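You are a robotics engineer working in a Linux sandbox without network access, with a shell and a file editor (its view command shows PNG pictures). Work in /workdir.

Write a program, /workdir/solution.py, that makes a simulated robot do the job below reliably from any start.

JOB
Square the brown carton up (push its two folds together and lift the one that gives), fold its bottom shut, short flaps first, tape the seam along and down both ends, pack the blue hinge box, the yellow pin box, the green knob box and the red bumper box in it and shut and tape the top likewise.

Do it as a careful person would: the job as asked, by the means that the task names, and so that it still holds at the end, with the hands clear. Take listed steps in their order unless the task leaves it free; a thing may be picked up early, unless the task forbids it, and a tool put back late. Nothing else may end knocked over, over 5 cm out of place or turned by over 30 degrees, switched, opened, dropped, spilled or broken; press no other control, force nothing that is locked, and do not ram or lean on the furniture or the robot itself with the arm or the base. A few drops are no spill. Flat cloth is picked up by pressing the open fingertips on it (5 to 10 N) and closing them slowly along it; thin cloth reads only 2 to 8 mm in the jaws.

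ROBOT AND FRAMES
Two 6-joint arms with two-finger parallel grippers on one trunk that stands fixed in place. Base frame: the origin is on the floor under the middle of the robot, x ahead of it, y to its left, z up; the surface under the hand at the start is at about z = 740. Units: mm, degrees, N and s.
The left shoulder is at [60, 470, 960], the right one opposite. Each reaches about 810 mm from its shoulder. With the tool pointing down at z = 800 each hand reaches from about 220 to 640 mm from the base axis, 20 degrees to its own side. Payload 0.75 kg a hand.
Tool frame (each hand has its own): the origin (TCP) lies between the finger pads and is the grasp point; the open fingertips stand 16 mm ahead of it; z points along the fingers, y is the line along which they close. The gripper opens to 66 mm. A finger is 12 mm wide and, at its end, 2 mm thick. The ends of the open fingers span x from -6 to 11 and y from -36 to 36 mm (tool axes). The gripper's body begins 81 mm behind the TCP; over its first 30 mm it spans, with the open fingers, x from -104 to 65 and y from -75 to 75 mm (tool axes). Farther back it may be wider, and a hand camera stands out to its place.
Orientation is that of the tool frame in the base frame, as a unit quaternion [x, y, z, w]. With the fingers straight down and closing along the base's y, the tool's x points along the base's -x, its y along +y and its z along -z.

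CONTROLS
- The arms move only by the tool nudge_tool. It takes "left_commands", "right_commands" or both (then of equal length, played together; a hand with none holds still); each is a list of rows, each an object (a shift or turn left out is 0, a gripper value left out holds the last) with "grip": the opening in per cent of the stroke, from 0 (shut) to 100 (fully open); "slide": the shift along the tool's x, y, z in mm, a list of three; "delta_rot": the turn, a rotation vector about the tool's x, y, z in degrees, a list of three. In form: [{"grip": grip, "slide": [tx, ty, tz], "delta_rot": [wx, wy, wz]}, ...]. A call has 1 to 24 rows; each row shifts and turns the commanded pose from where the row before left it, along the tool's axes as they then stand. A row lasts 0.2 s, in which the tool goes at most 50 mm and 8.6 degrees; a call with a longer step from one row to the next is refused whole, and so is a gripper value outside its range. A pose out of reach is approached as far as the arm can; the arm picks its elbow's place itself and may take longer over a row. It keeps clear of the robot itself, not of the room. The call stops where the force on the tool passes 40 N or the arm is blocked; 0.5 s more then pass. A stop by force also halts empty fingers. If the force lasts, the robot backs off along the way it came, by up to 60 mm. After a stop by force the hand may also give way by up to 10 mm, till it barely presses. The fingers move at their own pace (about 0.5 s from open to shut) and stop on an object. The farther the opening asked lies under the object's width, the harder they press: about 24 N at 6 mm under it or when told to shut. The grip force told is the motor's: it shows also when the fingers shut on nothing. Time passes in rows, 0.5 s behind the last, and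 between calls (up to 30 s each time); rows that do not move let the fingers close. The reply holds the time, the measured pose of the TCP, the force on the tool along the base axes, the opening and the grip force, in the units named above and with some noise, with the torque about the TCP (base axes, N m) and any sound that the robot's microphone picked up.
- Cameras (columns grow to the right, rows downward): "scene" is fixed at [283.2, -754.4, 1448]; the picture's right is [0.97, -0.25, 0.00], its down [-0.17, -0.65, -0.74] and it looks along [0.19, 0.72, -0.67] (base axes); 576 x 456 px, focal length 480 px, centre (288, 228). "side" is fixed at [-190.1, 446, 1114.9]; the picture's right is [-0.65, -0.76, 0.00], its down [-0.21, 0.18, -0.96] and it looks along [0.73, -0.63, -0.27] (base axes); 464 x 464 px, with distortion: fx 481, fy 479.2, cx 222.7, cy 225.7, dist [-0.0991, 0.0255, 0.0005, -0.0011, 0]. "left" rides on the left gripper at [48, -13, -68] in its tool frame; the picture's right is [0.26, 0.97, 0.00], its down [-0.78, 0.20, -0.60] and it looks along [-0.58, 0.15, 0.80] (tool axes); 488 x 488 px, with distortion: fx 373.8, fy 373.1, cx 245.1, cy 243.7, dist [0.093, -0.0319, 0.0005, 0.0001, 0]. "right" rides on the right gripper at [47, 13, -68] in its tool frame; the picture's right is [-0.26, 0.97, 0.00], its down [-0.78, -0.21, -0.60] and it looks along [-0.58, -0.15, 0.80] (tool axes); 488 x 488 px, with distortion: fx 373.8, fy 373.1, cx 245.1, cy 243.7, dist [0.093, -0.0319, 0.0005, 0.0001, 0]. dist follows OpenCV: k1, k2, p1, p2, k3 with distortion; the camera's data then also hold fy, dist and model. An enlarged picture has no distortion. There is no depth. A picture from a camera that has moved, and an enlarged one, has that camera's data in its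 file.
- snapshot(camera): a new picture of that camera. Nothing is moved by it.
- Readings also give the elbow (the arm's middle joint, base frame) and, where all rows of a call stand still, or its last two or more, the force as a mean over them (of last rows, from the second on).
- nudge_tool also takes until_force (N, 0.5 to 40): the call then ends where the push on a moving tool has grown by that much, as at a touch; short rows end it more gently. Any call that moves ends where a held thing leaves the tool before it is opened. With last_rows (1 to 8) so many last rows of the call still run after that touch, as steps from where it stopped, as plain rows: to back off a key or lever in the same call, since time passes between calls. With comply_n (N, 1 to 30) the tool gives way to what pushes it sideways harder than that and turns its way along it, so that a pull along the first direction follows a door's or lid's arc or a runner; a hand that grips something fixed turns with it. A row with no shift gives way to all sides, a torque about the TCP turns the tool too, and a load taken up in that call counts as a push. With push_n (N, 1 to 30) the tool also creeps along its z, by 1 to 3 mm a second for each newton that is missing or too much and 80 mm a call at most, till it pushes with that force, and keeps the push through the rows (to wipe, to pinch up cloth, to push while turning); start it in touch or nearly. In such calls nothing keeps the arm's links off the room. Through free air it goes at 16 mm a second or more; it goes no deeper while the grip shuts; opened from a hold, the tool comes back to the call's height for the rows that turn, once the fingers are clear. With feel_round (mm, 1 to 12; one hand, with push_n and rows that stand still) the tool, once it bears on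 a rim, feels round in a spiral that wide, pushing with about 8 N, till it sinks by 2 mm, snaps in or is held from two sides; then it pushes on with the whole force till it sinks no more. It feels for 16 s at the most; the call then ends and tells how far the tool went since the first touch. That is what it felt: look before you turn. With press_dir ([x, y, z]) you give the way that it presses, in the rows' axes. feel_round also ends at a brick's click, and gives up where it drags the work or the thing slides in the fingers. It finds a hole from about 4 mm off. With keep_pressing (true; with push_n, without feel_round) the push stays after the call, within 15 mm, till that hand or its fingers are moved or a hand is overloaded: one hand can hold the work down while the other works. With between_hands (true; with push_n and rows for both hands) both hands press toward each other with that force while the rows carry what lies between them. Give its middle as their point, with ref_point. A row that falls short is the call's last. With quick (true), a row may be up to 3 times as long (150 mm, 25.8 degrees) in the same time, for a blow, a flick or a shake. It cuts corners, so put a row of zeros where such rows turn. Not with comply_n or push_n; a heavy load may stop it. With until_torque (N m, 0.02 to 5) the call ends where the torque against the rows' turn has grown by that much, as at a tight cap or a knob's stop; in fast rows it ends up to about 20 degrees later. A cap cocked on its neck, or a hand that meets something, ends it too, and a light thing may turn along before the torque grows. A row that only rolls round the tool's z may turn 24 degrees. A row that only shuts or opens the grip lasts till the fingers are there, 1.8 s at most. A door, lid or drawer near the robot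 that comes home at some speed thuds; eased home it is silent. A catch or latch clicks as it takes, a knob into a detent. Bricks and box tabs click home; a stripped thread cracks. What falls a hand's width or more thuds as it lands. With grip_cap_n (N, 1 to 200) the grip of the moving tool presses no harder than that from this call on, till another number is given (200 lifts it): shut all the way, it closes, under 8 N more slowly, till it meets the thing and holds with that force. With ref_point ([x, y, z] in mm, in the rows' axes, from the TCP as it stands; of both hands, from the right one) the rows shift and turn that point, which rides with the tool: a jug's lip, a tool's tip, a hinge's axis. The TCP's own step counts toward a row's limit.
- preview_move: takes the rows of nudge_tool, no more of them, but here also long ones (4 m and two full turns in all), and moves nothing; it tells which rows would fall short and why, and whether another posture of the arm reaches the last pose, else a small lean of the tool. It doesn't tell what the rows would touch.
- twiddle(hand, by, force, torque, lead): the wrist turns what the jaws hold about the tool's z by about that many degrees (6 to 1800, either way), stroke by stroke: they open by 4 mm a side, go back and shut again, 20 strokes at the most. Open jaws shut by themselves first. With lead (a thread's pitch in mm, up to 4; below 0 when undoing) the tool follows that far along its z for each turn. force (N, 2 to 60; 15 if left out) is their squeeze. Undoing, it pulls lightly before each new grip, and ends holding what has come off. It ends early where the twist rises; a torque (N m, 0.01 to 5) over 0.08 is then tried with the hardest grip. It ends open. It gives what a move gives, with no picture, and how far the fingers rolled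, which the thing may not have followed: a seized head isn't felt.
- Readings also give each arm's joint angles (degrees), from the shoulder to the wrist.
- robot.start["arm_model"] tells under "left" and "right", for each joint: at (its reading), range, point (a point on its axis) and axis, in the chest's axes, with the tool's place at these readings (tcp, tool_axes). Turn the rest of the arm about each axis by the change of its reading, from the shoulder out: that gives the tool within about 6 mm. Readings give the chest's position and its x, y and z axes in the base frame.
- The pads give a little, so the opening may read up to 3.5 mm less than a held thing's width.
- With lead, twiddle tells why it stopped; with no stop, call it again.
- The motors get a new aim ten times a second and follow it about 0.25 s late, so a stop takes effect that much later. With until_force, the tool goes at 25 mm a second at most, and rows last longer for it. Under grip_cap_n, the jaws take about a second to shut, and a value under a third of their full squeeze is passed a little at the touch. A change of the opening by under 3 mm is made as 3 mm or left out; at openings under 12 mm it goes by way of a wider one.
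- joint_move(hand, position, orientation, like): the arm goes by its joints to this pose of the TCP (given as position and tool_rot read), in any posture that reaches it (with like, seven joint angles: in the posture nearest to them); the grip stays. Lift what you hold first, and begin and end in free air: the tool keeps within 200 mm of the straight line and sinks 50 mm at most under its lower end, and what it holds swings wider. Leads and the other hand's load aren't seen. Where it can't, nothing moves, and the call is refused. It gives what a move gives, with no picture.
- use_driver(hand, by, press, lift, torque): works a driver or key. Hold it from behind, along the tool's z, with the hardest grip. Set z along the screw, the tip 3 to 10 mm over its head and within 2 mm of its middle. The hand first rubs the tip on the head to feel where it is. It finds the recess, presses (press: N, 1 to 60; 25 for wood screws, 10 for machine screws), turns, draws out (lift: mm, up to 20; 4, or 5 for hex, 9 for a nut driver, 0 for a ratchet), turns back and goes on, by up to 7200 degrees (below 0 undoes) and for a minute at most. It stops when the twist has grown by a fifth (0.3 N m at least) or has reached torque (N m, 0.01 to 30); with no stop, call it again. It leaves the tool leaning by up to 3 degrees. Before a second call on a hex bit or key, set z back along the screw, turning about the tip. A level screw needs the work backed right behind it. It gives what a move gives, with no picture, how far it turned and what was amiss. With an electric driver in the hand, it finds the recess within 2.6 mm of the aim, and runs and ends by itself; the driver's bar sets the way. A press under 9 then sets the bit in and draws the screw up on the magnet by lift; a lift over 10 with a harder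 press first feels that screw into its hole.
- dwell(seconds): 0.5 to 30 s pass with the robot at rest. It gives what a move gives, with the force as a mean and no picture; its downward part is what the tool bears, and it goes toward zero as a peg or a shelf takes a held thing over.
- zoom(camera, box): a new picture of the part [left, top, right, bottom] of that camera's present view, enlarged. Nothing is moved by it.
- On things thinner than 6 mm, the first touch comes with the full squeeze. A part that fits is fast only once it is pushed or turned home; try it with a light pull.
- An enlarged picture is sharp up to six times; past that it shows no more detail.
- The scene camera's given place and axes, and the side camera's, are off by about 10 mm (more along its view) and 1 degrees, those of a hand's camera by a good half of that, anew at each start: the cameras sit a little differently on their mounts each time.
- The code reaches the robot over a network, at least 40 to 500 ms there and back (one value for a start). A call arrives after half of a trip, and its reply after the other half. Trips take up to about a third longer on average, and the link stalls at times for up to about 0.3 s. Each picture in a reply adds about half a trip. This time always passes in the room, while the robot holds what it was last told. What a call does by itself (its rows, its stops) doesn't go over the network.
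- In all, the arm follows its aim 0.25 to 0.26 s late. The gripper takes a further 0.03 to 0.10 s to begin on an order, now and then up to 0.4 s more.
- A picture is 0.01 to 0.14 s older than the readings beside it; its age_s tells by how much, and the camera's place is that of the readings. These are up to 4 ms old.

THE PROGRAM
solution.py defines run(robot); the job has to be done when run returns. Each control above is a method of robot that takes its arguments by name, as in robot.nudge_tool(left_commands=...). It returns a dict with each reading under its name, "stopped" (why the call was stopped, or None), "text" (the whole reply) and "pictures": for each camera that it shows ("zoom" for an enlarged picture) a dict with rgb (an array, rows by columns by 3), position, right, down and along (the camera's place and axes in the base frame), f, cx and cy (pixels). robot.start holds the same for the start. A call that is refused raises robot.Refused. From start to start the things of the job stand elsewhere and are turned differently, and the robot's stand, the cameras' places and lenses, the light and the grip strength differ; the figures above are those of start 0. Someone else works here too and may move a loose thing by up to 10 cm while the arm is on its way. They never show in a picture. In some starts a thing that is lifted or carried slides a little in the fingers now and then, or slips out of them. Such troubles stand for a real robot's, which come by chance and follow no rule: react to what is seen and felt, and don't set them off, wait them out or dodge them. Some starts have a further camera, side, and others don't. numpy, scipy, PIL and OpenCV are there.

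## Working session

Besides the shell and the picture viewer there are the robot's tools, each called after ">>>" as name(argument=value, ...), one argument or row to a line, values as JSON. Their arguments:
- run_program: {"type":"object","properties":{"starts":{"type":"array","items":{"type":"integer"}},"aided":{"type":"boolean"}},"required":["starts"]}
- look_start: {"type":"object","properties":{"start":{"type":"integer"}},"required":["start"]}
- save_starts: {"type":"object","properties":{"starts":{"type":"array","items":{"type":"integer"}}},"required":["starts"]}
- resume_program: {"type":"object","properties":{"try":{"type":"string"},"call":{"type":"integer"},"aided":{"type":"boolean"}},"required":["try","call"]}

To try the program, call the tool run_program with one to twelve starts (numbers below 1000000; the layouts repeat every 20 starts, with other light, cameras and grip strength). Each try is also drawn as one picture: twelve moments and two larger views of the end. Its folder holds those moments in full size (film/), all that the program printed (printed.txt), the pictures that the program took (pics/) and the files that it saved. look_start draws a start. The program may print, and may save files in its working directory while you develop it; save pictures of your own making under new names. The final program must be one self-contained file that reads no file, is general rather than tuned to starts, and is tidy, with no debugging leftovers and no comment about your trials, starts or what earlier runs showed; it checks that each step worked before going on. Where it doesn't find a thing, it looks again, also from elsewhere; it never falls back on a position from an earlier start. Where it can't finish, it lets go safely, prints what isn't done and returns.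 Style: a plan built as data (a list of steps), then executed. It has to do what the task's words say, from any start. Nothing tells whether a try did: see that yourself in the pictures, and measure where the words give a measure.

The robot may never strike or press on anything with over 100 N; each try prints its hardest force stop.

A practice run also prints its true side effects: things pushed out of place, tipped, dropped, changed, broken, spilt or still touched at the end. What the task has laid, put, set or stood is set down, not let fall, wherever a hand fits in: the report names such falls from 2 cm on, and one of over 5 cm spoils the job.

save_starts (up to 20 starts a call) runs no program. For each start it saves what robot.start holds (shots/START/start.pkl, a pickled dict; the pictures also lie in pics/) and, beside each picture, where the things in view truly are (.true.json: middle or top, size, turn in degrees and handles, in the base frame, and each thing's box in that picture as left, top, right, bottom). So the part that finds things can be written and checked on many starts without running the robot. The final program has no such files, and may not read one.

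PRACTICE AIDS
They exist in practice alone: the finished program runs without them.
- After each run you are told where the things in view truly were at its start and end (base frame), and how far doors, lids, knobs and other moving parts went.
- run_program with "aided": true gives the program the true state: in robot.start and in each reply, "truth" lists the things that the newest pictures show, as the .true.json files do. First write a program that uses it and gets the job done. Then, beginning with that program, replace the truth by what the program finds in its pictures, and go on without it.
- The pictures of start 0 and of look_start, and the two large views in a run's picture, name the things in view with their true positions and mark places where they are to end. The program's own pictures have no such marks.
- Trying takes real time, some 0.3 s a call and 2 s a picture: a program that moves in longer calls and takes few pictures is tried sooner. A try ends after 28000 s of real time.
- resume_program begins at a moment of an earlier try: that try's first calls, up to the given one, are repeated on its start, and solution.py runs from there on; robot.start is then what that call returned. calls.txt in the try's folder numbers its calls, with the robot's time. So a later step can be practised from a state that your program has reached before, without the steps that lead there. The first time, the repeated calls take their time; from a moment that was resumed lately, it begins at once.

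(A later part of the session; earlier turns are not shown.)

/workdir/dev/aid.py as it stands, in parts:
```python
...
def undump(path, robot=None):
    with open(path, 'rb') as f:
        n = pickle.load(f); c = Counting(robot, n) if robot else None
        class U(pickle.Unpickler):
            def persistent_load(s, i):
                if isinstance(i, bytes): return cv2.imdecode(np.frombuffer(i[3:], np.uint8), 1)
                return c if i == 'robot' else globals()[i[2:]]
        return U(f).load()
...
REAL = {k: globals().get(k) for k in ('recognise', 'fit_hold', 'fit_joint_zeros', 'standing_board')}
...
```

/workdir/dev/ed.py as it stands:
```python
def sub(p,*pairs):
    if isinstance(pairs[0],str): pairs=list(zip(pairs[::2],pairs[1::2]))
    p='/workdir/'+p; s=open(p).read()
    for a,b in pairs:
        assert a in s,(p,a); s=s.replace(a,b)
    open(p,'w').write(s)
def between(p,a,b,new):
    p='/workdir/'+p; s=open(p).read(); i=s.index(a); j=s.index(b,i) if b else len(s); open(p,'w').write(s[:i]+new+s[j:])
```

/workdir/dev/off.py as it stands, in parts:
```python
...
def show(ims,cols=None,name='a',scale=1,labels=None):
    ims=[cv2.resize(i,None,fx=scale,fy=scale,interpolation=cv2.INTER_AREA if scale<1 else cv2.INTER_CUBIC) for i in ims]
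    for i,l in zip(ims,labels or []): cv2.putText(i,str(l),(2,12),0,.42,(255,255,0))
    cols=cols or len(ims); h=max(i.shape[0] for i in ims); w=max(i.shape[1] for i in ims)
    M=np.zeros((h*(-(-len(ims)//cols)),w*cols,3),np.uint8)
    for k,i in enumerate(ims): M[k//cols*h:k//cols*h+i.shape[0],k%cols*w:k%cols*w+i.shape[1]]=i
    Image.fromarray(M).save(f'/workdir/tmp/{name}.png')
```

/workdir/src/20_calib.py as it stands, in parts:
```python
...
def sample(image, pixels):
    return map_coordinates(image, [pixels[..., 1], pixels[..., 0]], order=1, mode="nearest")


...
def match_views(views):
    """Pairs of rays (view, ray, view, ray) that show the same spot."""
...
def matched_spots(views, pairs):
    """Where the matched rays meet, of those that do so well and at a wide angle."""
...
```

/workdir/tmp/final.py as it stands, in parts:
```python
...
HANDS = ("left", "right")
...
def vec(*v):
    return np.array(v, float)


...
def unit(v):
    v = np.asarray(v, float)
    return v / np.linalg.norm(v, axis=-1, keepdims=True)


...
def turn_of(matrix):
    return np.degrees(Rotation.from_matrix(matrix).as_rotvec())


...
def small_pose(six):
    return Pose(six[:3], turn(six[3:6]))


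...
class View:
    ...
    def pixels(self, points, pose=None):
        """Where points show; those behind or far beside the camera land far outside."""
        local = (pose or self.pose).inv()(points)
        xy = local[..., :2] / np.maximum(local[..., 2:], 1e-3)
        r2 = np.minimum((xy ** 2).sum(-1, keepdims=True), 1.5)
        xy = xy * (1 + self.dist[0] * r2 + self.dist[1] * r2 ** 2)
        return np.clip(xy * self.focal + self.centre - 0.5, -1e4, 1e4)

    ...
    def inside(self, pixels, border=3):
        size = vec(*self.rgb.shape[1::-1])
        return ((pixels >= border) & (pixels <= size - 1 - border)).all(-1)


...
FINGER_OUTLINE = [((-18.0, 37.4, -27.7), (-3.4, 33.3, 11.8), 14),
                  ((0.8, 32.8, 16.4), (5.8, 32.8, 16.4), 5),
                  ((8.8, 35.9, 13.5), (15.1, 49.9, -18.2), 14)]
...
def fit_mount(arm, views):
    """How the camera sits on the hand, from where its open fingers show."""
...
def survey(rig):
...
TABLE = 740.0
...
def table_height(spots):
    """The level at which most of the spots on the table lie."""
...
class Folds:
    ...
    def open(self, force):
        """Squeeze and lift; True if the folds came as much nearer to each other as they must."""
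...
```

```bash
cd /workdir; cat src/20_calib.py; cat dev/pv.py | head -60; grep -h calibrated runs/08[5-9]*/notes.txt; ls runs/*/survey.pk | wc -l
```

```text
# ---------------------------------------------------------------- calibration

# Postures that show the bench from many sides, in an order that is free to swing through.
SURVEY = {
    "left": [(-80, 38, 34, 60, 118, 49), (-39, 40, 30, -30, 71, -100), (-72, 8, 95, 34, 43, -144),
             (-80, -21, 134, 50, 73, -8), (1, 34, 70, -52, 100, 43), (1, -8, 125, -64, 71, 17)],
    "right": [(-9, -6, 95, 59, 81, 73), (-20, 8, 106, 42, 90, -64), (71, -19, 136, -56, 80, -8),
              (65, 40, 59, -58, 103, -53), (53, 48, 30, -18, 109, 76), (62, -9, 105, -29, 33, 148)],
}

# Outline of an open finger as its hand camera sees it, in the tool frame: (from, to, samples).
FINGER_OUTLINE = [((-18.0, 37.4, -27.7), (-3.4, 33.3, 11.8), 14),
                  ((0.8, 32.8, 16.4), (5.8, 32.8, 16.4), 5),
                  ((8.8, 35.9, 13.5), (15.1, 49.9, -18.2), 14)]


def sample(image, pixels):
    return map_coordinates(image, [pixels[..., 1], pixels[..., 0]], order=1, mode="nearest")


def fit_mount(arm, views):
    """How the camera sits on the hand, from where its open fingers show."""
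    view = views[0]
    brightest = np.sort([v.rgb[..., 0] for v in views], axis=0)[-2:].mean(0)
    image = np.log(cv2.GaussianBlur(brightest, (0, 0), 0.8) + 25)
    flips = [vec(1, s, 1) for s in (1, -1)]
    points = np.vstack([np.linspace(a, b, n) * f for f in flips for a, b, n in FINGER_OUTLINE])
    along = np.vstack([[unit(np.subtract(b, a)) * f * f[1]] * n for f in flips for a, b, n in FINGER_OUTLINE])
    six = np.zeros(6)

    def shown(six, points):
        return view.pixels(points, small_pose(six) @ arm.given_camera)

    for reach in (70, 45, 25, 12, 6, 3):
        here = shown(six, points)
        outward = unit(shown(six, points + 0.1 * along) - here)[:, ::-1] * (1, -1)
        offsets = np.arange(-reach, reach + 0.1, 0.25)
        profile = sample(image, here[:, None] + offsets[:, None] * outward[:, None])
        rise = np.exp(profile[:, 6:]) - np.exp(profile[:, :-6]) if reach < 4 else profile[:, 6:] - profile[:, :-6]
        edge = here + offsets[3:-3][rise.argmax(1), None] * outward
        good = view.inside(edge) & (rise.max(1) > 0.15)
        six = least_squares(
            lambda s: np.r_[((shown(s, points) - edge) * outward).sum(1)[good] / max(0.5, reach / 8),
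                            s / (6, 6, 6, 0.7, 0.7, 0.7)], six, loss="soft_l1").x
    return six


def match_views(views):
    """Pairs of rays (view, ray, view, ray) that show the same spot."""
    sift = cv2.SIFT_create(1500, contrastThreshold=0.015)
    found = []
    for view in views:
        keys, marks = sift.detectAndCompute(cv2.cvtColor(view.rgb, cv2.COLOR_RGB2GRAY), None)
        found.append((view.local_rays([np.subtract(k.pt, 0.25) for k in keys]),
                      np.sqrt(marks / marks.sum(1, keepdims=True))))
    pairs = []
    for i, (rays_i, marks_i) in enumerate(found):
        for j, (rays_j, marks_j) in enumerate(found[:i]):
            alike = marks_i @ marks_j.T
            best = np.argpartition(-alike, 1, axis=1)[:, :2]
            unlike = 1 - np.take_along_axis(alike, best, 1)
            good = (unlike[:, 0] < 0.58 * unlike[:, 1]) & (alike.argmax(0)[best[:, 0]] == np.arange(len(best)))
            a, b = rays_i[good], rays_j[best[good, 0]]
            moved = np.linalg.norm(a - b, axis=1) > 0.02
            a, b = a[moved], b[moved]
            if len(a) < 12:
                continue
            _, fits = cv2.findEssentialMat(a[:, :2] / a[:, 2:], b[:, :2] / b[:, 2:], np.eye(3),
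                                           cv2.RANSAC, 0.999, 1 / 374)
            if fits is not None and fits.sum() >= 10:
                pairs += [(i, p, j, q) for p, q, ok in zip(a, b, fits[:, 0]) if ok]
    return pairs


def matched_spots(views, pairs):
    """Where the matched rays meet, of those that do so well and at a wide angle."""
    spots = []
    for i, a, j, b in pairs:
        a, b, base = views[i].pose.R @ a, views[j].pose.R @ b, views[j].pose.p - views[i].pose.p
        (along_a, along_b), miss, *_ = np.linalg.lstsq(np.c_[a, -b], base, rcond=None)
        if a @ b < cos(8) and min(along_a, along_b) > 100 and miss < 4:
            spots.append(views[i].pose.p + along_a * a)
    return np.reshape(spots, (-1, 3))


def fit_joint_zeros(rig, views, pairs):
    """Find the joints' zeros and the cameras' mounts that make all views agree.

    Returns for each hand how many matched spots bear the result out.
    """
    if not pairs:
        return dict.fromkeys(HANDS, 0)
    first, rays_a, second, rays_b = (np.array(column) for column in zip(*pairs))
    count = len(views)
    prior = np.concatenate([np.r_[np.zeros(6), fit_mount(rig.arms[h], [v for v in views if v.camera == h])]
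                            for h in HANDS] + [np.zeros(6 * count)])
    spread = np.r_[[1, 1, 1, 3, 3, 5, 0.8, 0.8, 0.8, 0.3, 0.3, 0.3] * 2, [0.5, 0.5, 0.5, 0.1, 0.1, 0.1] * count]
    state = prior.copy()

    def camera(i, state):
        own = state[12 * HANDS.index(views[i].camera):][:12]
        pose, slack = rig.true_camera(views[i], own[:6], small_pose(own[6:])), state[24 + 6 * i:][:6]
        return Pose(pose.p + slack[:3], turn(slack[3:]) @ pose.R)

    for scale in (30, 20, 10, 10, 5, 3, 2, 1, 1, 0.7, 0.5, 0.5):
        poses = [camera(i, state) for i in range(count)]
        chain = np.zeros((count, 6, len(state)))
        for i, pose in enumerate(poses):
            chain[i, :, 24 + 6 * i:30 + 6 * i] = np.eye(6)
            for k in 12 * HANDS.index(views[i].camera) + np.arange(12):
                other = camera(i, state + 0.01 * (np.arange(len(state)) == k))
                chain[i, :, k] = np.r_[other.p - pose.p, turn_of(other.R @ pose.R.T)] / 0.01
        places, turns = np.array([p.p for p in poses]), np.array([p.R for p in poses])
        a, b = np.einsum("nij,nj->ni", turns[first], rays_a), np.einsum("nij,nj->ni", turns[second], rays_b)
        base, normal = places[second] - places[first], np.cross(a, b)
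        by_a, by_b = np.cross(a, np.cross(b, base)), np.cross(b, np.cross(base, a))
        pixel = np.sqrt((by_a ** 2 + by_b ** 2).sum(1)) / views[0].focal[0]
        miss = (base * normal).sum(1) / pixel
        across = normal - unit(base) * (normal * unit(base)).sum(1, keepdims=True)
        slope = (np.einsum("ni,nik->nk", np.c_[-across, np.radians(by_a)], chain[first])
                 + np.einsum("ni,nik->nk", np.c_[across, np.radians(by_b)], chain[second]))
        weight = 1 / (1 + (miss / scale) ** 2) / scale
        slope *= (weight / pixel)[:, None]
        state -= np.linalg.solve(slope.T @ slope + np.diag(spread ** -2),
                                 slope.T @ (miss * weight) + (state - prior) / spread ** 2)
    for k, hand in enumerate(HANDS):
        rig.arms[hand].zero = state[12 * k:12 * k + 6]
        rig.arms[hand].mount = small_pose(state[12 * k + 6:12 * k + 12])
    for i, view in enumerate(views):
        view.pose = camera(i, state)
    owners = np.array([v.camera for v in views])[np.r_[first, second]][np.tile(np.abs(miss) < 1, 2)]
    return {h: int((owners == h).sum()) for h in HANDS}


def survey(rig):
    views = []
    for hand in HANDS:
        rig.swing(rig.PARKED)
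        for posture in SURVEY[hand]:
            rig.swing({hand: vec(*posture)})
            rig.wait()
            views.append(rig.look(hand))
    rig.swing(rig.PARKED)
    return views

exec(open('/workdir/dev/off.py').read())
def draw_solids(v,solids,im=None,col=(0,255,0),s=2,hide=None):
    im=cv2.resize(v.rgb,None,fx=s,fy=s,interpolation=cv2.INTER_CUBIC) if im is None else im
    P=[]
    for pose,half in solids:
        for ax in range(3):
            for a,b in product((-1,1),repeat=2):
                e=np.roll([0,a,b],ax)*half; d=np.eye(3)[ax]*half[ax]
                P.append(pose(np.linspace(e-d,e+d,2+int(half[ax]/2.5))))
    P=np.vstack(P); P=P[~behind(v.pose.p,P,solids if hide is None else hide)]
    for u in (v.pixels(P)+.5)*s-.5:
        if 0<=u[0]<im.shape[1]-1 and 0<=u[1]<im.shape[0]-1: im[int(round(u[1])),int(round(u[0]))]=col
    return im
def load(f):
    r=undump(f); v=r['view']; rig=r['job'].rig; h=v.camera
    if getattr(v,'robot',None) is None: v.robot=[np.concatenate([o[:8],t]) for o,t in zip(rig.balls(h),rig.balls(OTHER[h]))]
    return r,v,r['job'],short_names(r['truth'])
def draw(v,thing,im=None,col=(0,255,0),s=1):
    im=cv2.resize(v.rgb,None,fx=s,fy=s,interpolation=cv2.INTER_CUBIC) if im is None else im
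    line,sh=Picture(v).shown_pieces(thing)
    for u in ((v.pixels(on_lines(thing.lines()[line],sh[:,[1,6]]))+.5)*s-.5): cv2.line(im,*[tuple((p*16).astype(int).tolist()) for p in u],col,1,cv2.LINE_AA,4)
    return im
   calibrated {'left': 1765,'right': 2619} [-0.8  0.   0.3  2.8  0.9  1.6] [-1.5  0.  -0.3  4.3  1.8 -2.3]
   calibrated {'left': 3020,'right': 2934} [-1.2 -0.  -0.3  2.3 -2.1  0.9] [-1.4 -0.2 -0.3  2.7  0.3 -1.7]
   calibrated {'left': 1858,'right': 2596} [-0.8 -0.   0.3  2.8  0.9  1.6] [-1.5 -0.1 -0.2  4.3  1.8 -2.3]
   calibrated {'left': 2786,'right': 2872} [-1.2  0.  -0.3  2.3 -2.1  0.9] [-1.4 -0.2 -0.2  2.7  0.3 -1.7]
   calibrated {'left': 2356,'right': 2324} [-1.3 -0.2  0.2  3.2 -1.  -2.3] [ 0.5  0.2  0.3 -2.1 -1.  -0.4]
   calibrated {'left': 2472,'right': 1902} [-0.5 -0.3  0.3  0.5 -2.3 -2.4] [-1.1 -0.  -0.1  2.1  0.2 -3.4]
   calibrated {'left': 2597,'right': 1993} [-0.5 -0.3  0.2  0.5 -2.3 -2.4] [-1.2 -0.1 -0.1  2.1  0.2 -3.5]
   calibrated {'left': 1876,'right': 2038} [-0.   0.1 -0.1  1.5  1.5  0.9] [ 0.4 -0.   0.3 -0.3 -1.4 -1.2]
   calibrated {'left': 354,'right': 2084} [ 3.1  3.1 -5.3 -0.8 -1.8  5.8] [-3.1 -0.1 -0.3 -2.8  1.  10.2]
   calibrated {'left': 2483,'right': 4523} [-0.3  0.4  0.   2.7 -0.3 -2.8] [ 0.4  0.4 -0.4  0.7 -2.3  2.5]
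11
```

```bash
cd /workdir; cat dev/off.py | head -30; cat > tmp/c1.py <<'E'
exec(open('/workdir/dev/pv.py').read())
r=undump('runs/089_start6/survey.pk'); views=r['views']; pairs=r['pairs']
import collections
c=collections.Counter((i,j) for i,_,j,_ in pairs); print(sorted(c.items()))
ims=[cv2.resize(v.rgb,None,fx=.62,fy=.62,interpolation=cv2.INTER_AREA) for v in views]
im=np.vstack([np.hstack(ims[k:k+4]) for k in (0,4,8)])
cv2.imwrite('tmp/a.png',im[...,::-1])
for h in HANDS:
    arm=r['job'].rig.arms[h]; print(h, fit_mount(arm,[v for v in views if v.camera==h]), arm.mount.p, turn_of(arm.mount.R))
E
python3 tmp/c1.py
```

```text
import glob,sys,os
for f in sorted(glob.glob('/workdir/src/*.py'))+['/workdir/dev/aid.py']: exec(compile(open(f).read(),f,'exec'))
RESUME=None; LAST=99; PICTURES=True; TRUTH=('things','carton','gun','box','hold')
from PIL import Image
def ortho(v,z,x0,x1,y0,y1,res=1.0,grid=50,F=None):
    xs=np.arange(x1,x0,-res); ys=np.arange(y1,y0,-res)
    P=np.stack([*np.meshgrid(xs,ys,indexing='ij'),np.full((len(xs),len(ys)),z)],-1)
    u=v.pixels(P if F is None else F(P)).astype(np.float32); im=cv2.remap(v.rgb,u[...,0],u[...,1],cv2.INTER_CUBIC)
    if grid:
        for x in range(-(-x0//grid)*grid,x1,grid):
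            r=int((x1-x)/res); im[min(r,len(xs)-1),::3]=(0,255,255); cv2.putText(im,str(x),(0,r),0,.35,(255,255,255))
        for y in range(-(-y0//grid)*grid,y1,grid):
            c=int((y1-y)/res); im[::3,min(c,len(ys)-1)]=(0,255,255); cv2.putText(im,str(y),(c,10),0,.35,(255,255,255))
    return im
def show(ims,cols=None,name='a',scale=1,labels=None):
    ims=[cv2.resize(i,None,fx=scale,fy=scale,interpolation=cv2.INTER_AREA if scale<1 else cv2.INTER_CUBIC) for i in ims]
    for i,l in zip(ims,labels or []): cv2.putText(i,str(l),(2,12),0,.42,(255,255,0))
    cols=cols or len(ims); h=max(i.shape[0] for i in ims); w=max(i.shape[1] for i in ims)
    M=np.zeros((h*(-(-len(ims)//cols)),w*cols,3),np.uint8)
    for k,i in enumerate(ims): M[k//cols*h:k//cols*h+i.shape[0],k%cols*w:k%cols*w+i.shape[1]]=i
    Image.fromarray(M).save(f'/workdir/tmp/{name}.png')
[((1, 0), 81), ((2, 0), 147), ((2, 1), 78), ((3, 0), 54), ((3, 1), 19), ((3, 2), 26), ((4, 0), 22), ((4, 1), 17), ((4, 2), 14), ((4, 3), 14), ((5, 0), 63), ((5, 1), 28), ((5, 2), 21), ((5, 3), 197), ((5, 4), 45), ((6, 0), 44), ((6, 1), 31), ((6, 2), 25), ((6, 3), 26), ((6, 4), 25), ((6, 5), 23), ((7, 0), 44), ((7, 1), 39), ((7, 2), 36), ((7, 3), 36), ((7, 4), 12), ((7, 5), 23), ((7, 6), 37), ((8, 0), 67), ((8, 1), 41), ((8, 2), 52), ((8, 3), 33), ((8, 5), 20), ((8, 6), 72), ((8, 7), 86), ((9, 0), 84), ((9, 1), 78), ((9, 2), 78), ((9, 3), 24), ((9, 5), 23), ((9, 6), 56), ((9, 7), 90), ((9, 8), 90), ((10, 0), 41), ((10, 1), 29), ((10, 2), 29), ((10, 3), 62), ((10, 5), 31), ((10, 6), 25), ((10, 7), 46), ((10, 8), 47), ((10, 9), 83), ((11, 0), 153), ((11, 1), 93), ((11, 2), 137), ((11, 3), 45), ((11, 4), 13), ((11, 5), 47), ((11, 6), 76), ((11, 7), 82), ((11, 8), 133), ((11, 9), 125), ((11, 10), 75)]
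left [ 3.3 -0.1 10.7 -3.1 10.7  1.3] [0.2 0.3 9.4] [-4.3  7.2  1.1]
right [-0.4 -3.9 10.4 -3.2 -0.1 -8.7] [-1.7 -4.   7.2] [-2.2 -0.8 -8.6]
```

View /workdir/tmp/a.png

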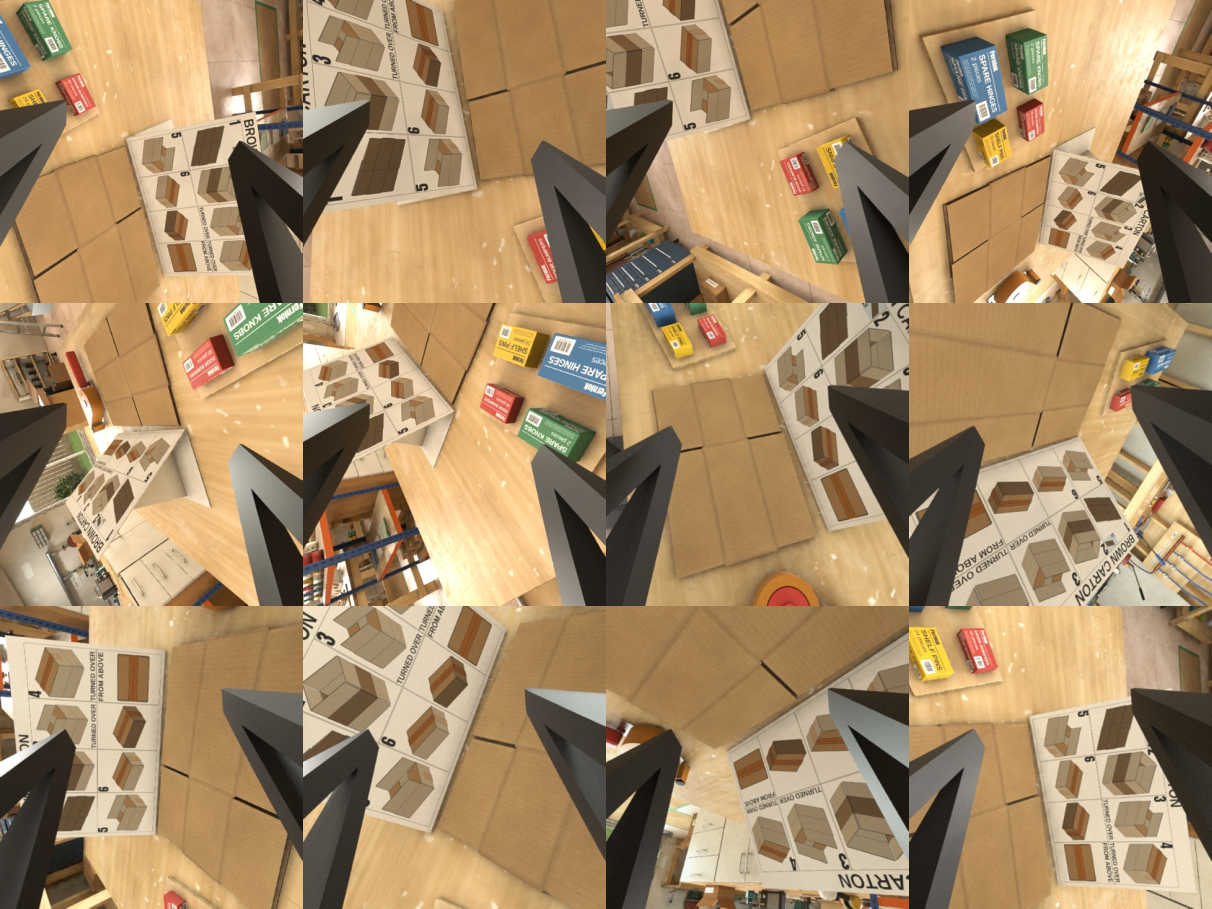

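```bash
cd /workdir; cat > tmp/c2.py <<'E'
exec(open('/workdir/dev/pv.py').read())
r=undump('runs/089_start6/survey.pk'); views=r['views']
ims=[]
for h in HANDS:
    arm=r['job'].rig.arms[h]; vs=[v for v in views if v.camera==h]
    b=np.sort([v.rgb[...,0] for v in vs],axis=0)[-2:].mean(0)
    im=np.dstack([b]*3).astype(np.uint8).copy()
    pts=np.vstack([np.linspace(a,b,n)*f for f in (vec(1,1,1),vec(1,-1,1)) for a,b,n in FINGER_OUTLINE])
    for six,col in ((np.zeros(6),(255,0,0)),(fit_mount(arm,vs),(0,255,0))):
        for u in vs[0].pixels(pts,small_pose(six)@arm.given_camera): cv2.circle(im,tuple(u.round().astype(int).tolist()),1,col,-1)
    ims.append(im)
show(ims)
E
python3 tmp/c2.py
```

```text
(no output)
```

View /workdir/tmp/a.png

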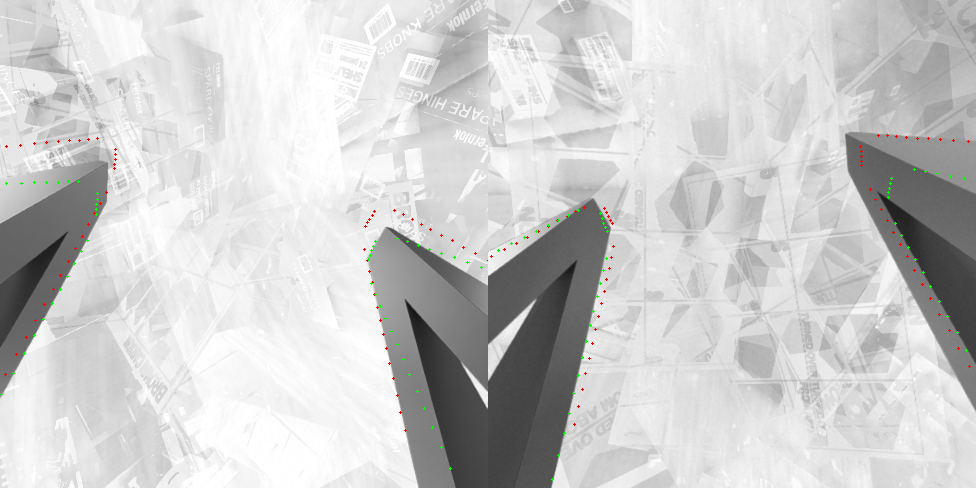

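```bash
cd /workdir; cat > tmp/c3.py <<'E'
exec(open('/workdir/dev/pv.py').read())
ims=[];L=[]
for f in sorted(glob.glob('runs/*/survey.pk')):
    if f.split('/')[1] in ('087_start0','087_start1','089_start3'): continue
    r=undump(f); views=r['views']
    for h in HANDS:
        vs=[v for v in views if v.camera==h]
        a=np.array([cv2.GaussianBlur(v.rgb.astype(np.float32),(0,0),0.8) for v in vs])
        w=np.sort(a[...,0]-a[...,2],axis=0)[-3:].mean(0)
        ims.append(np.dstack([np.clip(w*2,0,255)]*3).astype(np.uint8)); L.append(f.split('/')[1]+h)
show(ims,6,scale=.42,labels=L)
E
python3 tmp/c3.py; ls runs | sed -n '1,200p' | tr '\n' ' '; ls shots/0 shots/0/pics
```

```text
002_start6 003_start6 004_start17 005_start17 006_start17 006_start5 007_start17 008_start17 009_start17 010_start17 011_start17 012_start17 013_start17 014_start17 015_start17 016_start17 017_start17 017_start37 018_start17 019_start17 020_start17 021_start17 022_start17 023_start17 024_start17 025_start17 026_start17 027_start17 028_start17 029_start17 030_start17 031_start17 032_start17 033_start17 034_start17 035_start17 036_start17 037_start17 038_start17 039_start17 040_start17 041_start17 042_start17 043_start17 044_start17 045_start17 046_start17 047_start17 048_start17 049_start17 050_start17 051_start17 052_start17 053_start17 054_start17 055_start17 056_start17 057_start17 058_start17 059_start17 060_start17 061_start17 062_start17 063_start17 064_start17 065_start17 066_start17 067_start17 068_start17 069_start17 070_start17 071_start17 072_start17 073_start5 074_start5 075_start5 076_start5 077_start5 078_start5 079_start5 080_start5 081_start5 082_start5 083_start5 084_start5 085_start5 086_start5 087_start0 087_start1 088_start0 088_start1 088_start2 088_start3 089_start3 089_start4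 089_start6 089_start7 shots/0:
pics
start.pkl

shots/0/pics:
000_left.json
000_left.png
000_left.true.json
000_right.json
000_right.png
000_right.true.json
000_scene.json
000_scene.png
000_scene.true.json
000_side.json
000_side.png
000_side.true.json
```

View /workdir/tmp/a.png

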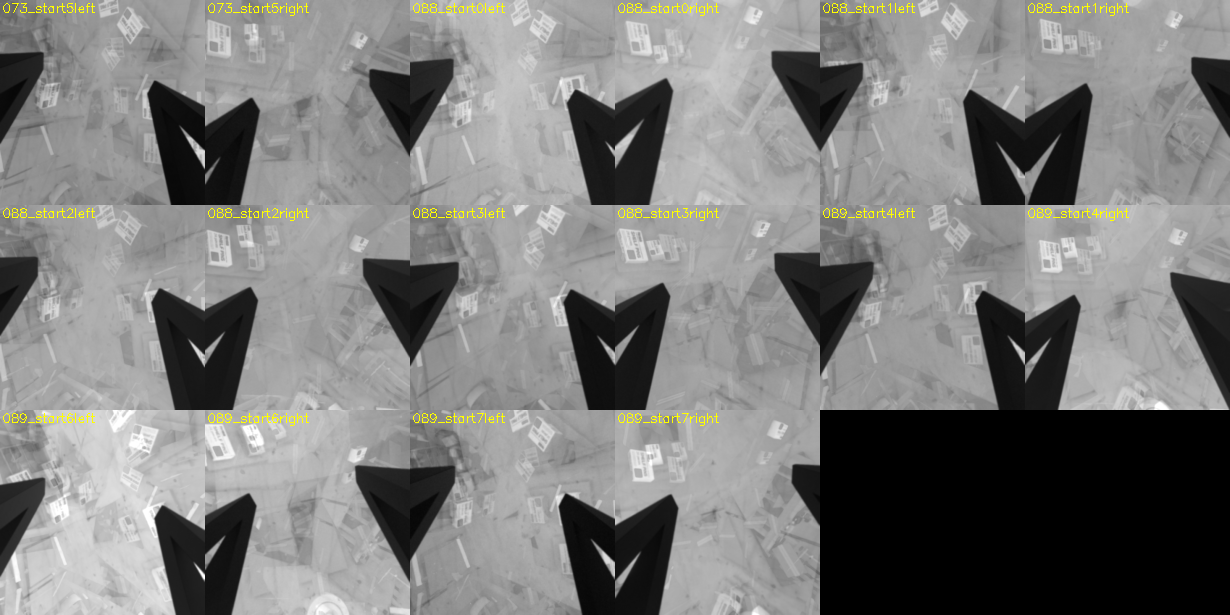

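```bash
cd /workdir; cp src/20_calib.py tmp/old_calib.py; cat > tmp/e.py <<'E'
exec(open('dev/ed.py').read())
between('src/20_calib.py','def fit_mount(','def match_views(','''def fit_mount(arm, views):
    """How the camera sits on the hand, from where its open fingers show.

    They are grey in every view, while wood or card lies behind them in most.
    """
    view = views[0]
    warmth = np.sort([v.rgb @ vec(1, 0, -1) for v in views], axis=0)[-3:].mean(0)
    image = np.clip(cv2.GaussianBlur(warmth, (0, 0), 0.8), 0, np.median(warmth))
    flips = [vec(1, s, 1) for s in (1, -1)]
    points = np.vstack([np.linspace(a, b, n) * f for f in flips for a, b, n in FINGER_OUTLINE])
    along = np.vstack([[unit(np.subtract(b, a)) * f * f[1]] * n for f in flips for a, b, n in FINGER_OUTLINE])

    def shown(six, points):
        return view.pixels(points, small_pose(six) @ arm.given_camera)

    def outward(six):
        return unit(shown(six, points + 0.1 * along) - shown(six, points))[:, ::-1] * (1, -1)

    shifts = np.array(list(product(range(-20, 21, 2), repeat=3)))
    tried, across = shown(np.zeros(6), points - shifts[:, None]), 7 * outward(np.zeros(6))
    contrast = (sample(image, tried + across) - sample(image, tried - across)) * view.inside(tried)
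    six = np.r_[shifts[contrast.sum(1).argmax()], 0, 0, 0]
    for reach in (14, 8, 5, 3):
        here, out = shown(six, points), outward(six)
        offsets = np.arange(-reach, reach + 0.1, 0.25)
        profile = sample(image, here[:, None] + offsets[:, None] * out[:, None])
        rise = profile[:, 6:] - profile[:, :-6]
        edge = here + offsets[3:-3][rise.argmax(1), None] * out
        good = view.inside(edge) & (rise.max(1) > 0.1 * image.max())
        six = least_squares(
            lambda s: np.r_[((shown(s, points) - edge) * out).sum(1)[good] / max(0.5, reach / 8),
                            s / (6, 6, 6, 0.7, 0.7, 0.7)], six, loss="soft_l1").x
    return six


''')
E
cat dev/ed.py; python3 tmp/e.py; cat > tmp/c4.py <<'E'
exec(open('/workdir/dev/pv.py').read())
new=fit_mount; exec(open('tmp/old_calib.py').read().split('def match_views')[0]); old=fit_mount
np.set_printoptions(precision=2,suppress=True)
for f in sorted(glob.glob('runs/*/survey.pk')):
    r=undump(f); views=r['views']
    for h in HANDS:
        arm=r['job'].rig.arms[h]; vs=[v for v in views if v.camera==h]
        n=new(arm,vs); print(f.split('/')[1],h[0],n,old(arm,vs)-n,'BA',np.r_[arm.mount.p,turn_of(arm.mount.R)]-n)
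E
python3 tmp/c4.py
```

```text
def sub(p,*pairs):
    if isinstance(pairs[0],str): pairs=list(zip(pairs[::2],pairs[1::2]))
    p='/workdir/'+p; s=open(p).read()
    for a,b in pairs:
        assert a in s,(p,a); s=s.replace(a,b)
    open(p,'w').write(s)
def between(p,a,b,new):
    p='/workdir/'+p; s=open(p).read(); i=s.index(a); j=s.index(b,i) if b else len(s); open(p,'w').write(s[:i]+new+s[j:])
073_start5 l [-1.37  3.04 -1.94 -0.6  -0.21 -0.12] [-0.02 -0.    0.05 -0.06  0.01 -0.03] BA [-0.16 -0.4   0.23  0.19  0.07 -0.05]
073_start5 r [ 3.92 -0.78  9.96  0.12  0.25  0.54] [ 0.01 -0.   -0.08 -0.09 -0.13 -0.09] BA [-0.08 -0.67 -1.36 -0.39 -0.25 -0.08]
087_start0 l [-2.78  0.16  8.47 -0.18  0.2  -0.24] [ 0.01 -0.   -0.06  0.04  0.02  0.03] BA [-0.23 -0.1   0.01  0.35 -0.16  0.03]
087_start0 r [-0.27 -1.8  -6.01  0.06  0.08  0.11] [ 0.01 -0.   -0.14  0.01 -0.05  0.  ] BA [-0.68  0.33 -0.77 -0.22 -0.13 -0.  ]
087_start1 l [ 4.83  2.81 -2.12  0.17  0.07 -0.32] [-0.    0.01 -0.03 -0.05 -0.06  0.  ] BA [-0.11  0.54  0.36  0.27 -0.15 -0.  ]
087_start1 r [ 2.69 -6.92 -4.6   0.52 -0.45  0.11] [ 0.01  0.   -0.1   0.01 -0.07 -0.  ] BA [ 0.65  0.46 -0.72 -0.26 -0.06 -0.02]
088_start0 l [-2.79  0.16  8.51 -0.18  0.19 -0.23] [ 0.01  0.   -0.11  0.05 -0.02  0.04] BA [-0.1  -0.23  0.05  0.31 -0.14  0.04]
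088_start0 r [-0.27 -1.81 -5.99  0.06  0.06  0.1 ] [ 0.   -0.   -0.13  0.   -0.04  0.  ] BA [-0.7   0.45 -0.58 -0.18 -0.13 -0.  ]
088_start1 l [ 4.84  2.81 -2.15  0.17  0.08 -0.32] [-0.   -0.01 -0.02 -0.07 -0.07 -0.02] BA [-0.15  0.42  0.58  0.27 -0.16 -0.03]
088_start1 r [ 2.68 -6.91 -4.58  0.53 -0.48  0.13] [ 0.03 -0.   -0.12  0.01 -0.04 -0.02] BA [ 0.5   0.53 -0.74 -0.27 -0.04 -0.04]
088_start2 l [-5.08  4.28  5.78 -0.04  0.14 -0.13] [-2.87 -3.19 12.66  2.68  2.73  0.17] BA [-3.81 -0.28  9.29  0.5   0.18  0.22]
088_start2 r [-2.69  0.77  1.32  0.    0.09  0.07] [ 1.35 -1.27  4.44 -0.58  0.02 -2.55] BA [-0.79 -1.54  2.32 -0.09 -0.14 -2.55]
088_start3 l [-1.65 -0.51  0.69 -0.12  0.06  0.47] [-0.01  0.01 -0.08 -0.01 -0.02 -0.02] BA [-0.04  0.04  0.27  0.43 -0.16 -0.03]
088_start3 r [-4.95 -1.34 -0.91 -0.13  0.17  0.3 ] [0.01 0.01 0.05 0.02 0.08 0.03] BA [ 0.24 -0.6  -0.81 -0.19 -0.04  0.01]
089_start3 l [-1.67 -0.51  0.69 -0.1  -0.02  0.49] [-0.01  0.01 -0.06 -0.03  0.03 -0.04] BA [ 0.24 -0.06  0.29  0.36 -0.08 -0.05]
089_start3 r [-4.96 -1.34 -0.91 -0.12  0.19  0.32] [0.02 0.02 0.05 0.02 0.05 0.02] BA [ 0.48 -0.91 -0.73 -0.21 -0.07 -0.01]
089_start4 l [-1.31 -2.82 -0.75 -0.17 -0.61 -0.58] [-5.48 -2.4  14.56 -0.61  0.2  -2.61] BA [-5.75  1.03 11.43  0.18  0.05 -2.55]
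089_start4 r [  9.57   6.2  -12.26   0.47  -0.08  -0.14] [-2.53 -1.22 10.43  0.99  0.08  2.54] BA [-3.28 -0.89  7.77 -0.28 -0.05  2.52]
089_start6 l [ 2.17 -0.55  7.65 -0.11 -0.35 -0.01] [ 1.13  0.47  3.08 -2.97 11.02  1.35] BA [-2.02  0.88  1.72 -4.22  7.53  1.16]
089_start6 r [ 0.    2.82 -2.79  0.19 -0.26  0.62] [-0.38 -6.74 13.15 -3.37  0.17 -9.29] BA [-1.74 -6.83  9.97 -2.35 -0.56 -9.26]
089_start7 l [-0.82  2.21 -1.22 -0.41  0.24 -0.03] [0.62 1.09 0.87 1.35 0.35 2.51] BA [ 0.76 -0.23  0.29  0.36 -0.02  2.5 ]
089_start7 r [-1.98 -7.25  6.86  0.05 -0.13 -0.21] [ 0.   -0.01 -0.06 -0.11  0.1  -0.09] BA [-0.02 -0.47  0.06 -0.16 -0.03 -0.09]
```

```bash
cd /workdir; python3 - <<'E'
exec(open('dev/ed.py').read())
sub('src/20_calib.py','''    image = np.clip(cv2.GaussianBlur(warmth, (0, 0), 0.8), 0, np.median(warmth))''','''    image = np.minimum(cv2.GaussianBlur(warmth, (0, 0), 0.8), np.median(warmth))''','rise.max(1) > 0.1 * image.max()','rise.max(1) > 0.1 * np.ptp(image)')
E
cat > tmp/c5.py <<'E'
exec(open('/workdir/dev/pv.py').read())
np.set_printoptions(precision=1,suppress=True)
for f in sorted(glob.glob('runs/*/survey.pk')):
    if f.split('/')[1] in ('087_start0','087_start1','089_start3'): continue
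    r=undump(f); views=r['views']; rig=r['job'].rig; pairs=r['pairs']
    old={h:rig.arms[h].zero.copy() for h in HANDS}
    n=REAL['fit_joint_zeros'](rig,views,pairs)
    own=np.array([v.camera for v in views])[np.r_[[p[0] for p in pairs],[p[2] for p in pairs]]]
    sp=matched_spots(views,pairs)
    for h in HANDS:
        arm=rig.arms[h]; vs=[v for v in views if v.camera==h]
        print(f.split('/')[1],h[0],n[h],round(n[h]/(own==h).sum(),2),arm.zero,'was',old[h]-arm.zero,'BA',np.r_[arm.mount.p,turn_of(arm.mount.R)]-fit_mount(arm,vs), round(TABLE-table_height(sp),1))
E
python3 tmp/c5.py
```

```text
Traceback (most recent call last):
  File "/workdir/tmp/c5.py", line 5, in <module>
    r=undump(f); views=r['views']; rig=r['job'].rig; pairs=r['pairs']
                                                           ~^^^^^^^^^
KeyError: 'pairs'
```

```bash
cd /workdir; sed -i "s/pairs=r\['pairs'\]/pairs=r.get('pairs') or match_views(views)/" tmp/c5.py; python3 tmp/c5.py
```

```text
073_start5 l 1795 0.95 [-1.2  0.4 -0.1  2.6 -0.9 -3.1] was [-0. -0.  0. -0.  0.  0.] BA [-0.1 -0.4  0.2  0.2  0.1 -0. ] 4.2
073_start5 r 3331 0.96 [ 0.3  0.5  0.1 -2.1  0.6  0.4] was [ 0.   0.  -0.  -0.   0.   0.1] BA [-0.1 -0.6 -1.3 -0.4 -0.2  0. ] 4.2
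088_start0 l 1859 0.91 [-0.8 -0.   0.3  2.8  0.9  1.6] was [-0. -0.  0.  0.  0. -0.] BA [-0.1 -0.2  0.1  0.3 -0.1  0. ] -0.2
088_start0 r 2597 0.93 [-1.5 -0.1 -0.2  4.3  1.8 -2.3] was [ 0. -0.  0.  0.  0. -0.] BA [-0.7  0.4 -0.5 -0.2 -0.1 -0. ] -0.2
088_start1 l 2786 0.94 [-1.2  0.  -0.3  2.3 -2.1  0.9] was [-0. -0.  0. -0.  0.  0.] BA [-0.2  0.4  0.6  0.3 -0.2 -0. ] -1.9
088_start1 r 2872 0.95 [-1.4 -0.2 -0.2  2.7  0.3 -1.7] was [-0.  0. -0.  0.  0.  0.] BA [ 0.5  0.5 -0.7 -0.3 -0.  -0. ] -1.9
088_start2 l 2370 0.96 [-1.1 -0.1  0.3  3.2 -0.8 -2.1] was [-0.2 -0.  -0.1  0.  -0.1 -0.2] BA [ 0.6 -0.6  0.8  0.4  0.1 -0. ] 1.5
088_start2 r 2330 0.96 [ 0.8  0.2  0.1 -2.1 -1.  -2.8] was [-0.3 -0.   0.1 -0.  -0.   2.4] BA [ 0.6 -0.9 -1.  -0.1 -0.1 -0. ] 1.5
088_start3 l 2472 0.91 [-0.5 -0.3  0.3  0.5 -2.3 -2.4] was [ 0.  0. -0. -0.  0.  0.] BA [-0.1  0.   0.3  0.4 -0.2 -0. ] -0.8
088_start3 r 1902 0.92 [-1.1 -0.  -0.1  2.1  0.2 -3.4] was [ 0. -0. -0.  0. -0. -0.] BA [ 0.2 -0.6 -0.8 -0.2 -0.  -0. ] -0.8
089_start4 l 1894 0.89 [ 0.1 -0.   0.3  1.5  1.6 -1.8] was [-0.1  0.1 -0.3  0.  -0.1  2.7] BA [ 0.5  0.2  0.4  0.4 -0.  -0. ] 0.9
089_start4 r 2056 0.95 [ 0.7  0.1  0.1 -0.3 -1.3  1.3] was [-0.3 -0.1  0.2 -0.  -0.1 -2.5] BA [ 1.1  0.  -0.4 -0.3  0.   0. ] 0.9
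089_start6 l 3085 0.97 [-0.7 -0.1 -0.4  1.2 -0.4  0.6] was [ 3.9  3.2 -4.9 -2.  -1.5  5.1] BA [ 0.2 -0.2 -0.   0.3 -0.1  0. ] -2.2
089_start6 r 3647 0.96 [ 0.7  0.1 -0.3 -2.9  1.3 -0.3] was [-3.8 -0.2 -0.   0.2 -0.3 10.5] BA [-0.3  0.1 -0.7 -0.3 -0.  -0. ] -2.2
089_start7 l 2484 0.94 [-0.2  0.4  0.   2.7 -0.3 -0.3] was [-0.   0.  -0.   0.  -0.  -2.6] BA [ 0.7 -0.5 -0.   0.3 -0.   0. ] 2.9
089_start7 r 4524 0.97 [ 0.4  0.4 -0.4  0.7 -2.3  2.4] was [-0. -0.  0. -0.  0.  0.] BA [ 0.1 -0.4 -0.  -0.2 -0.   0. ] 2.9
```

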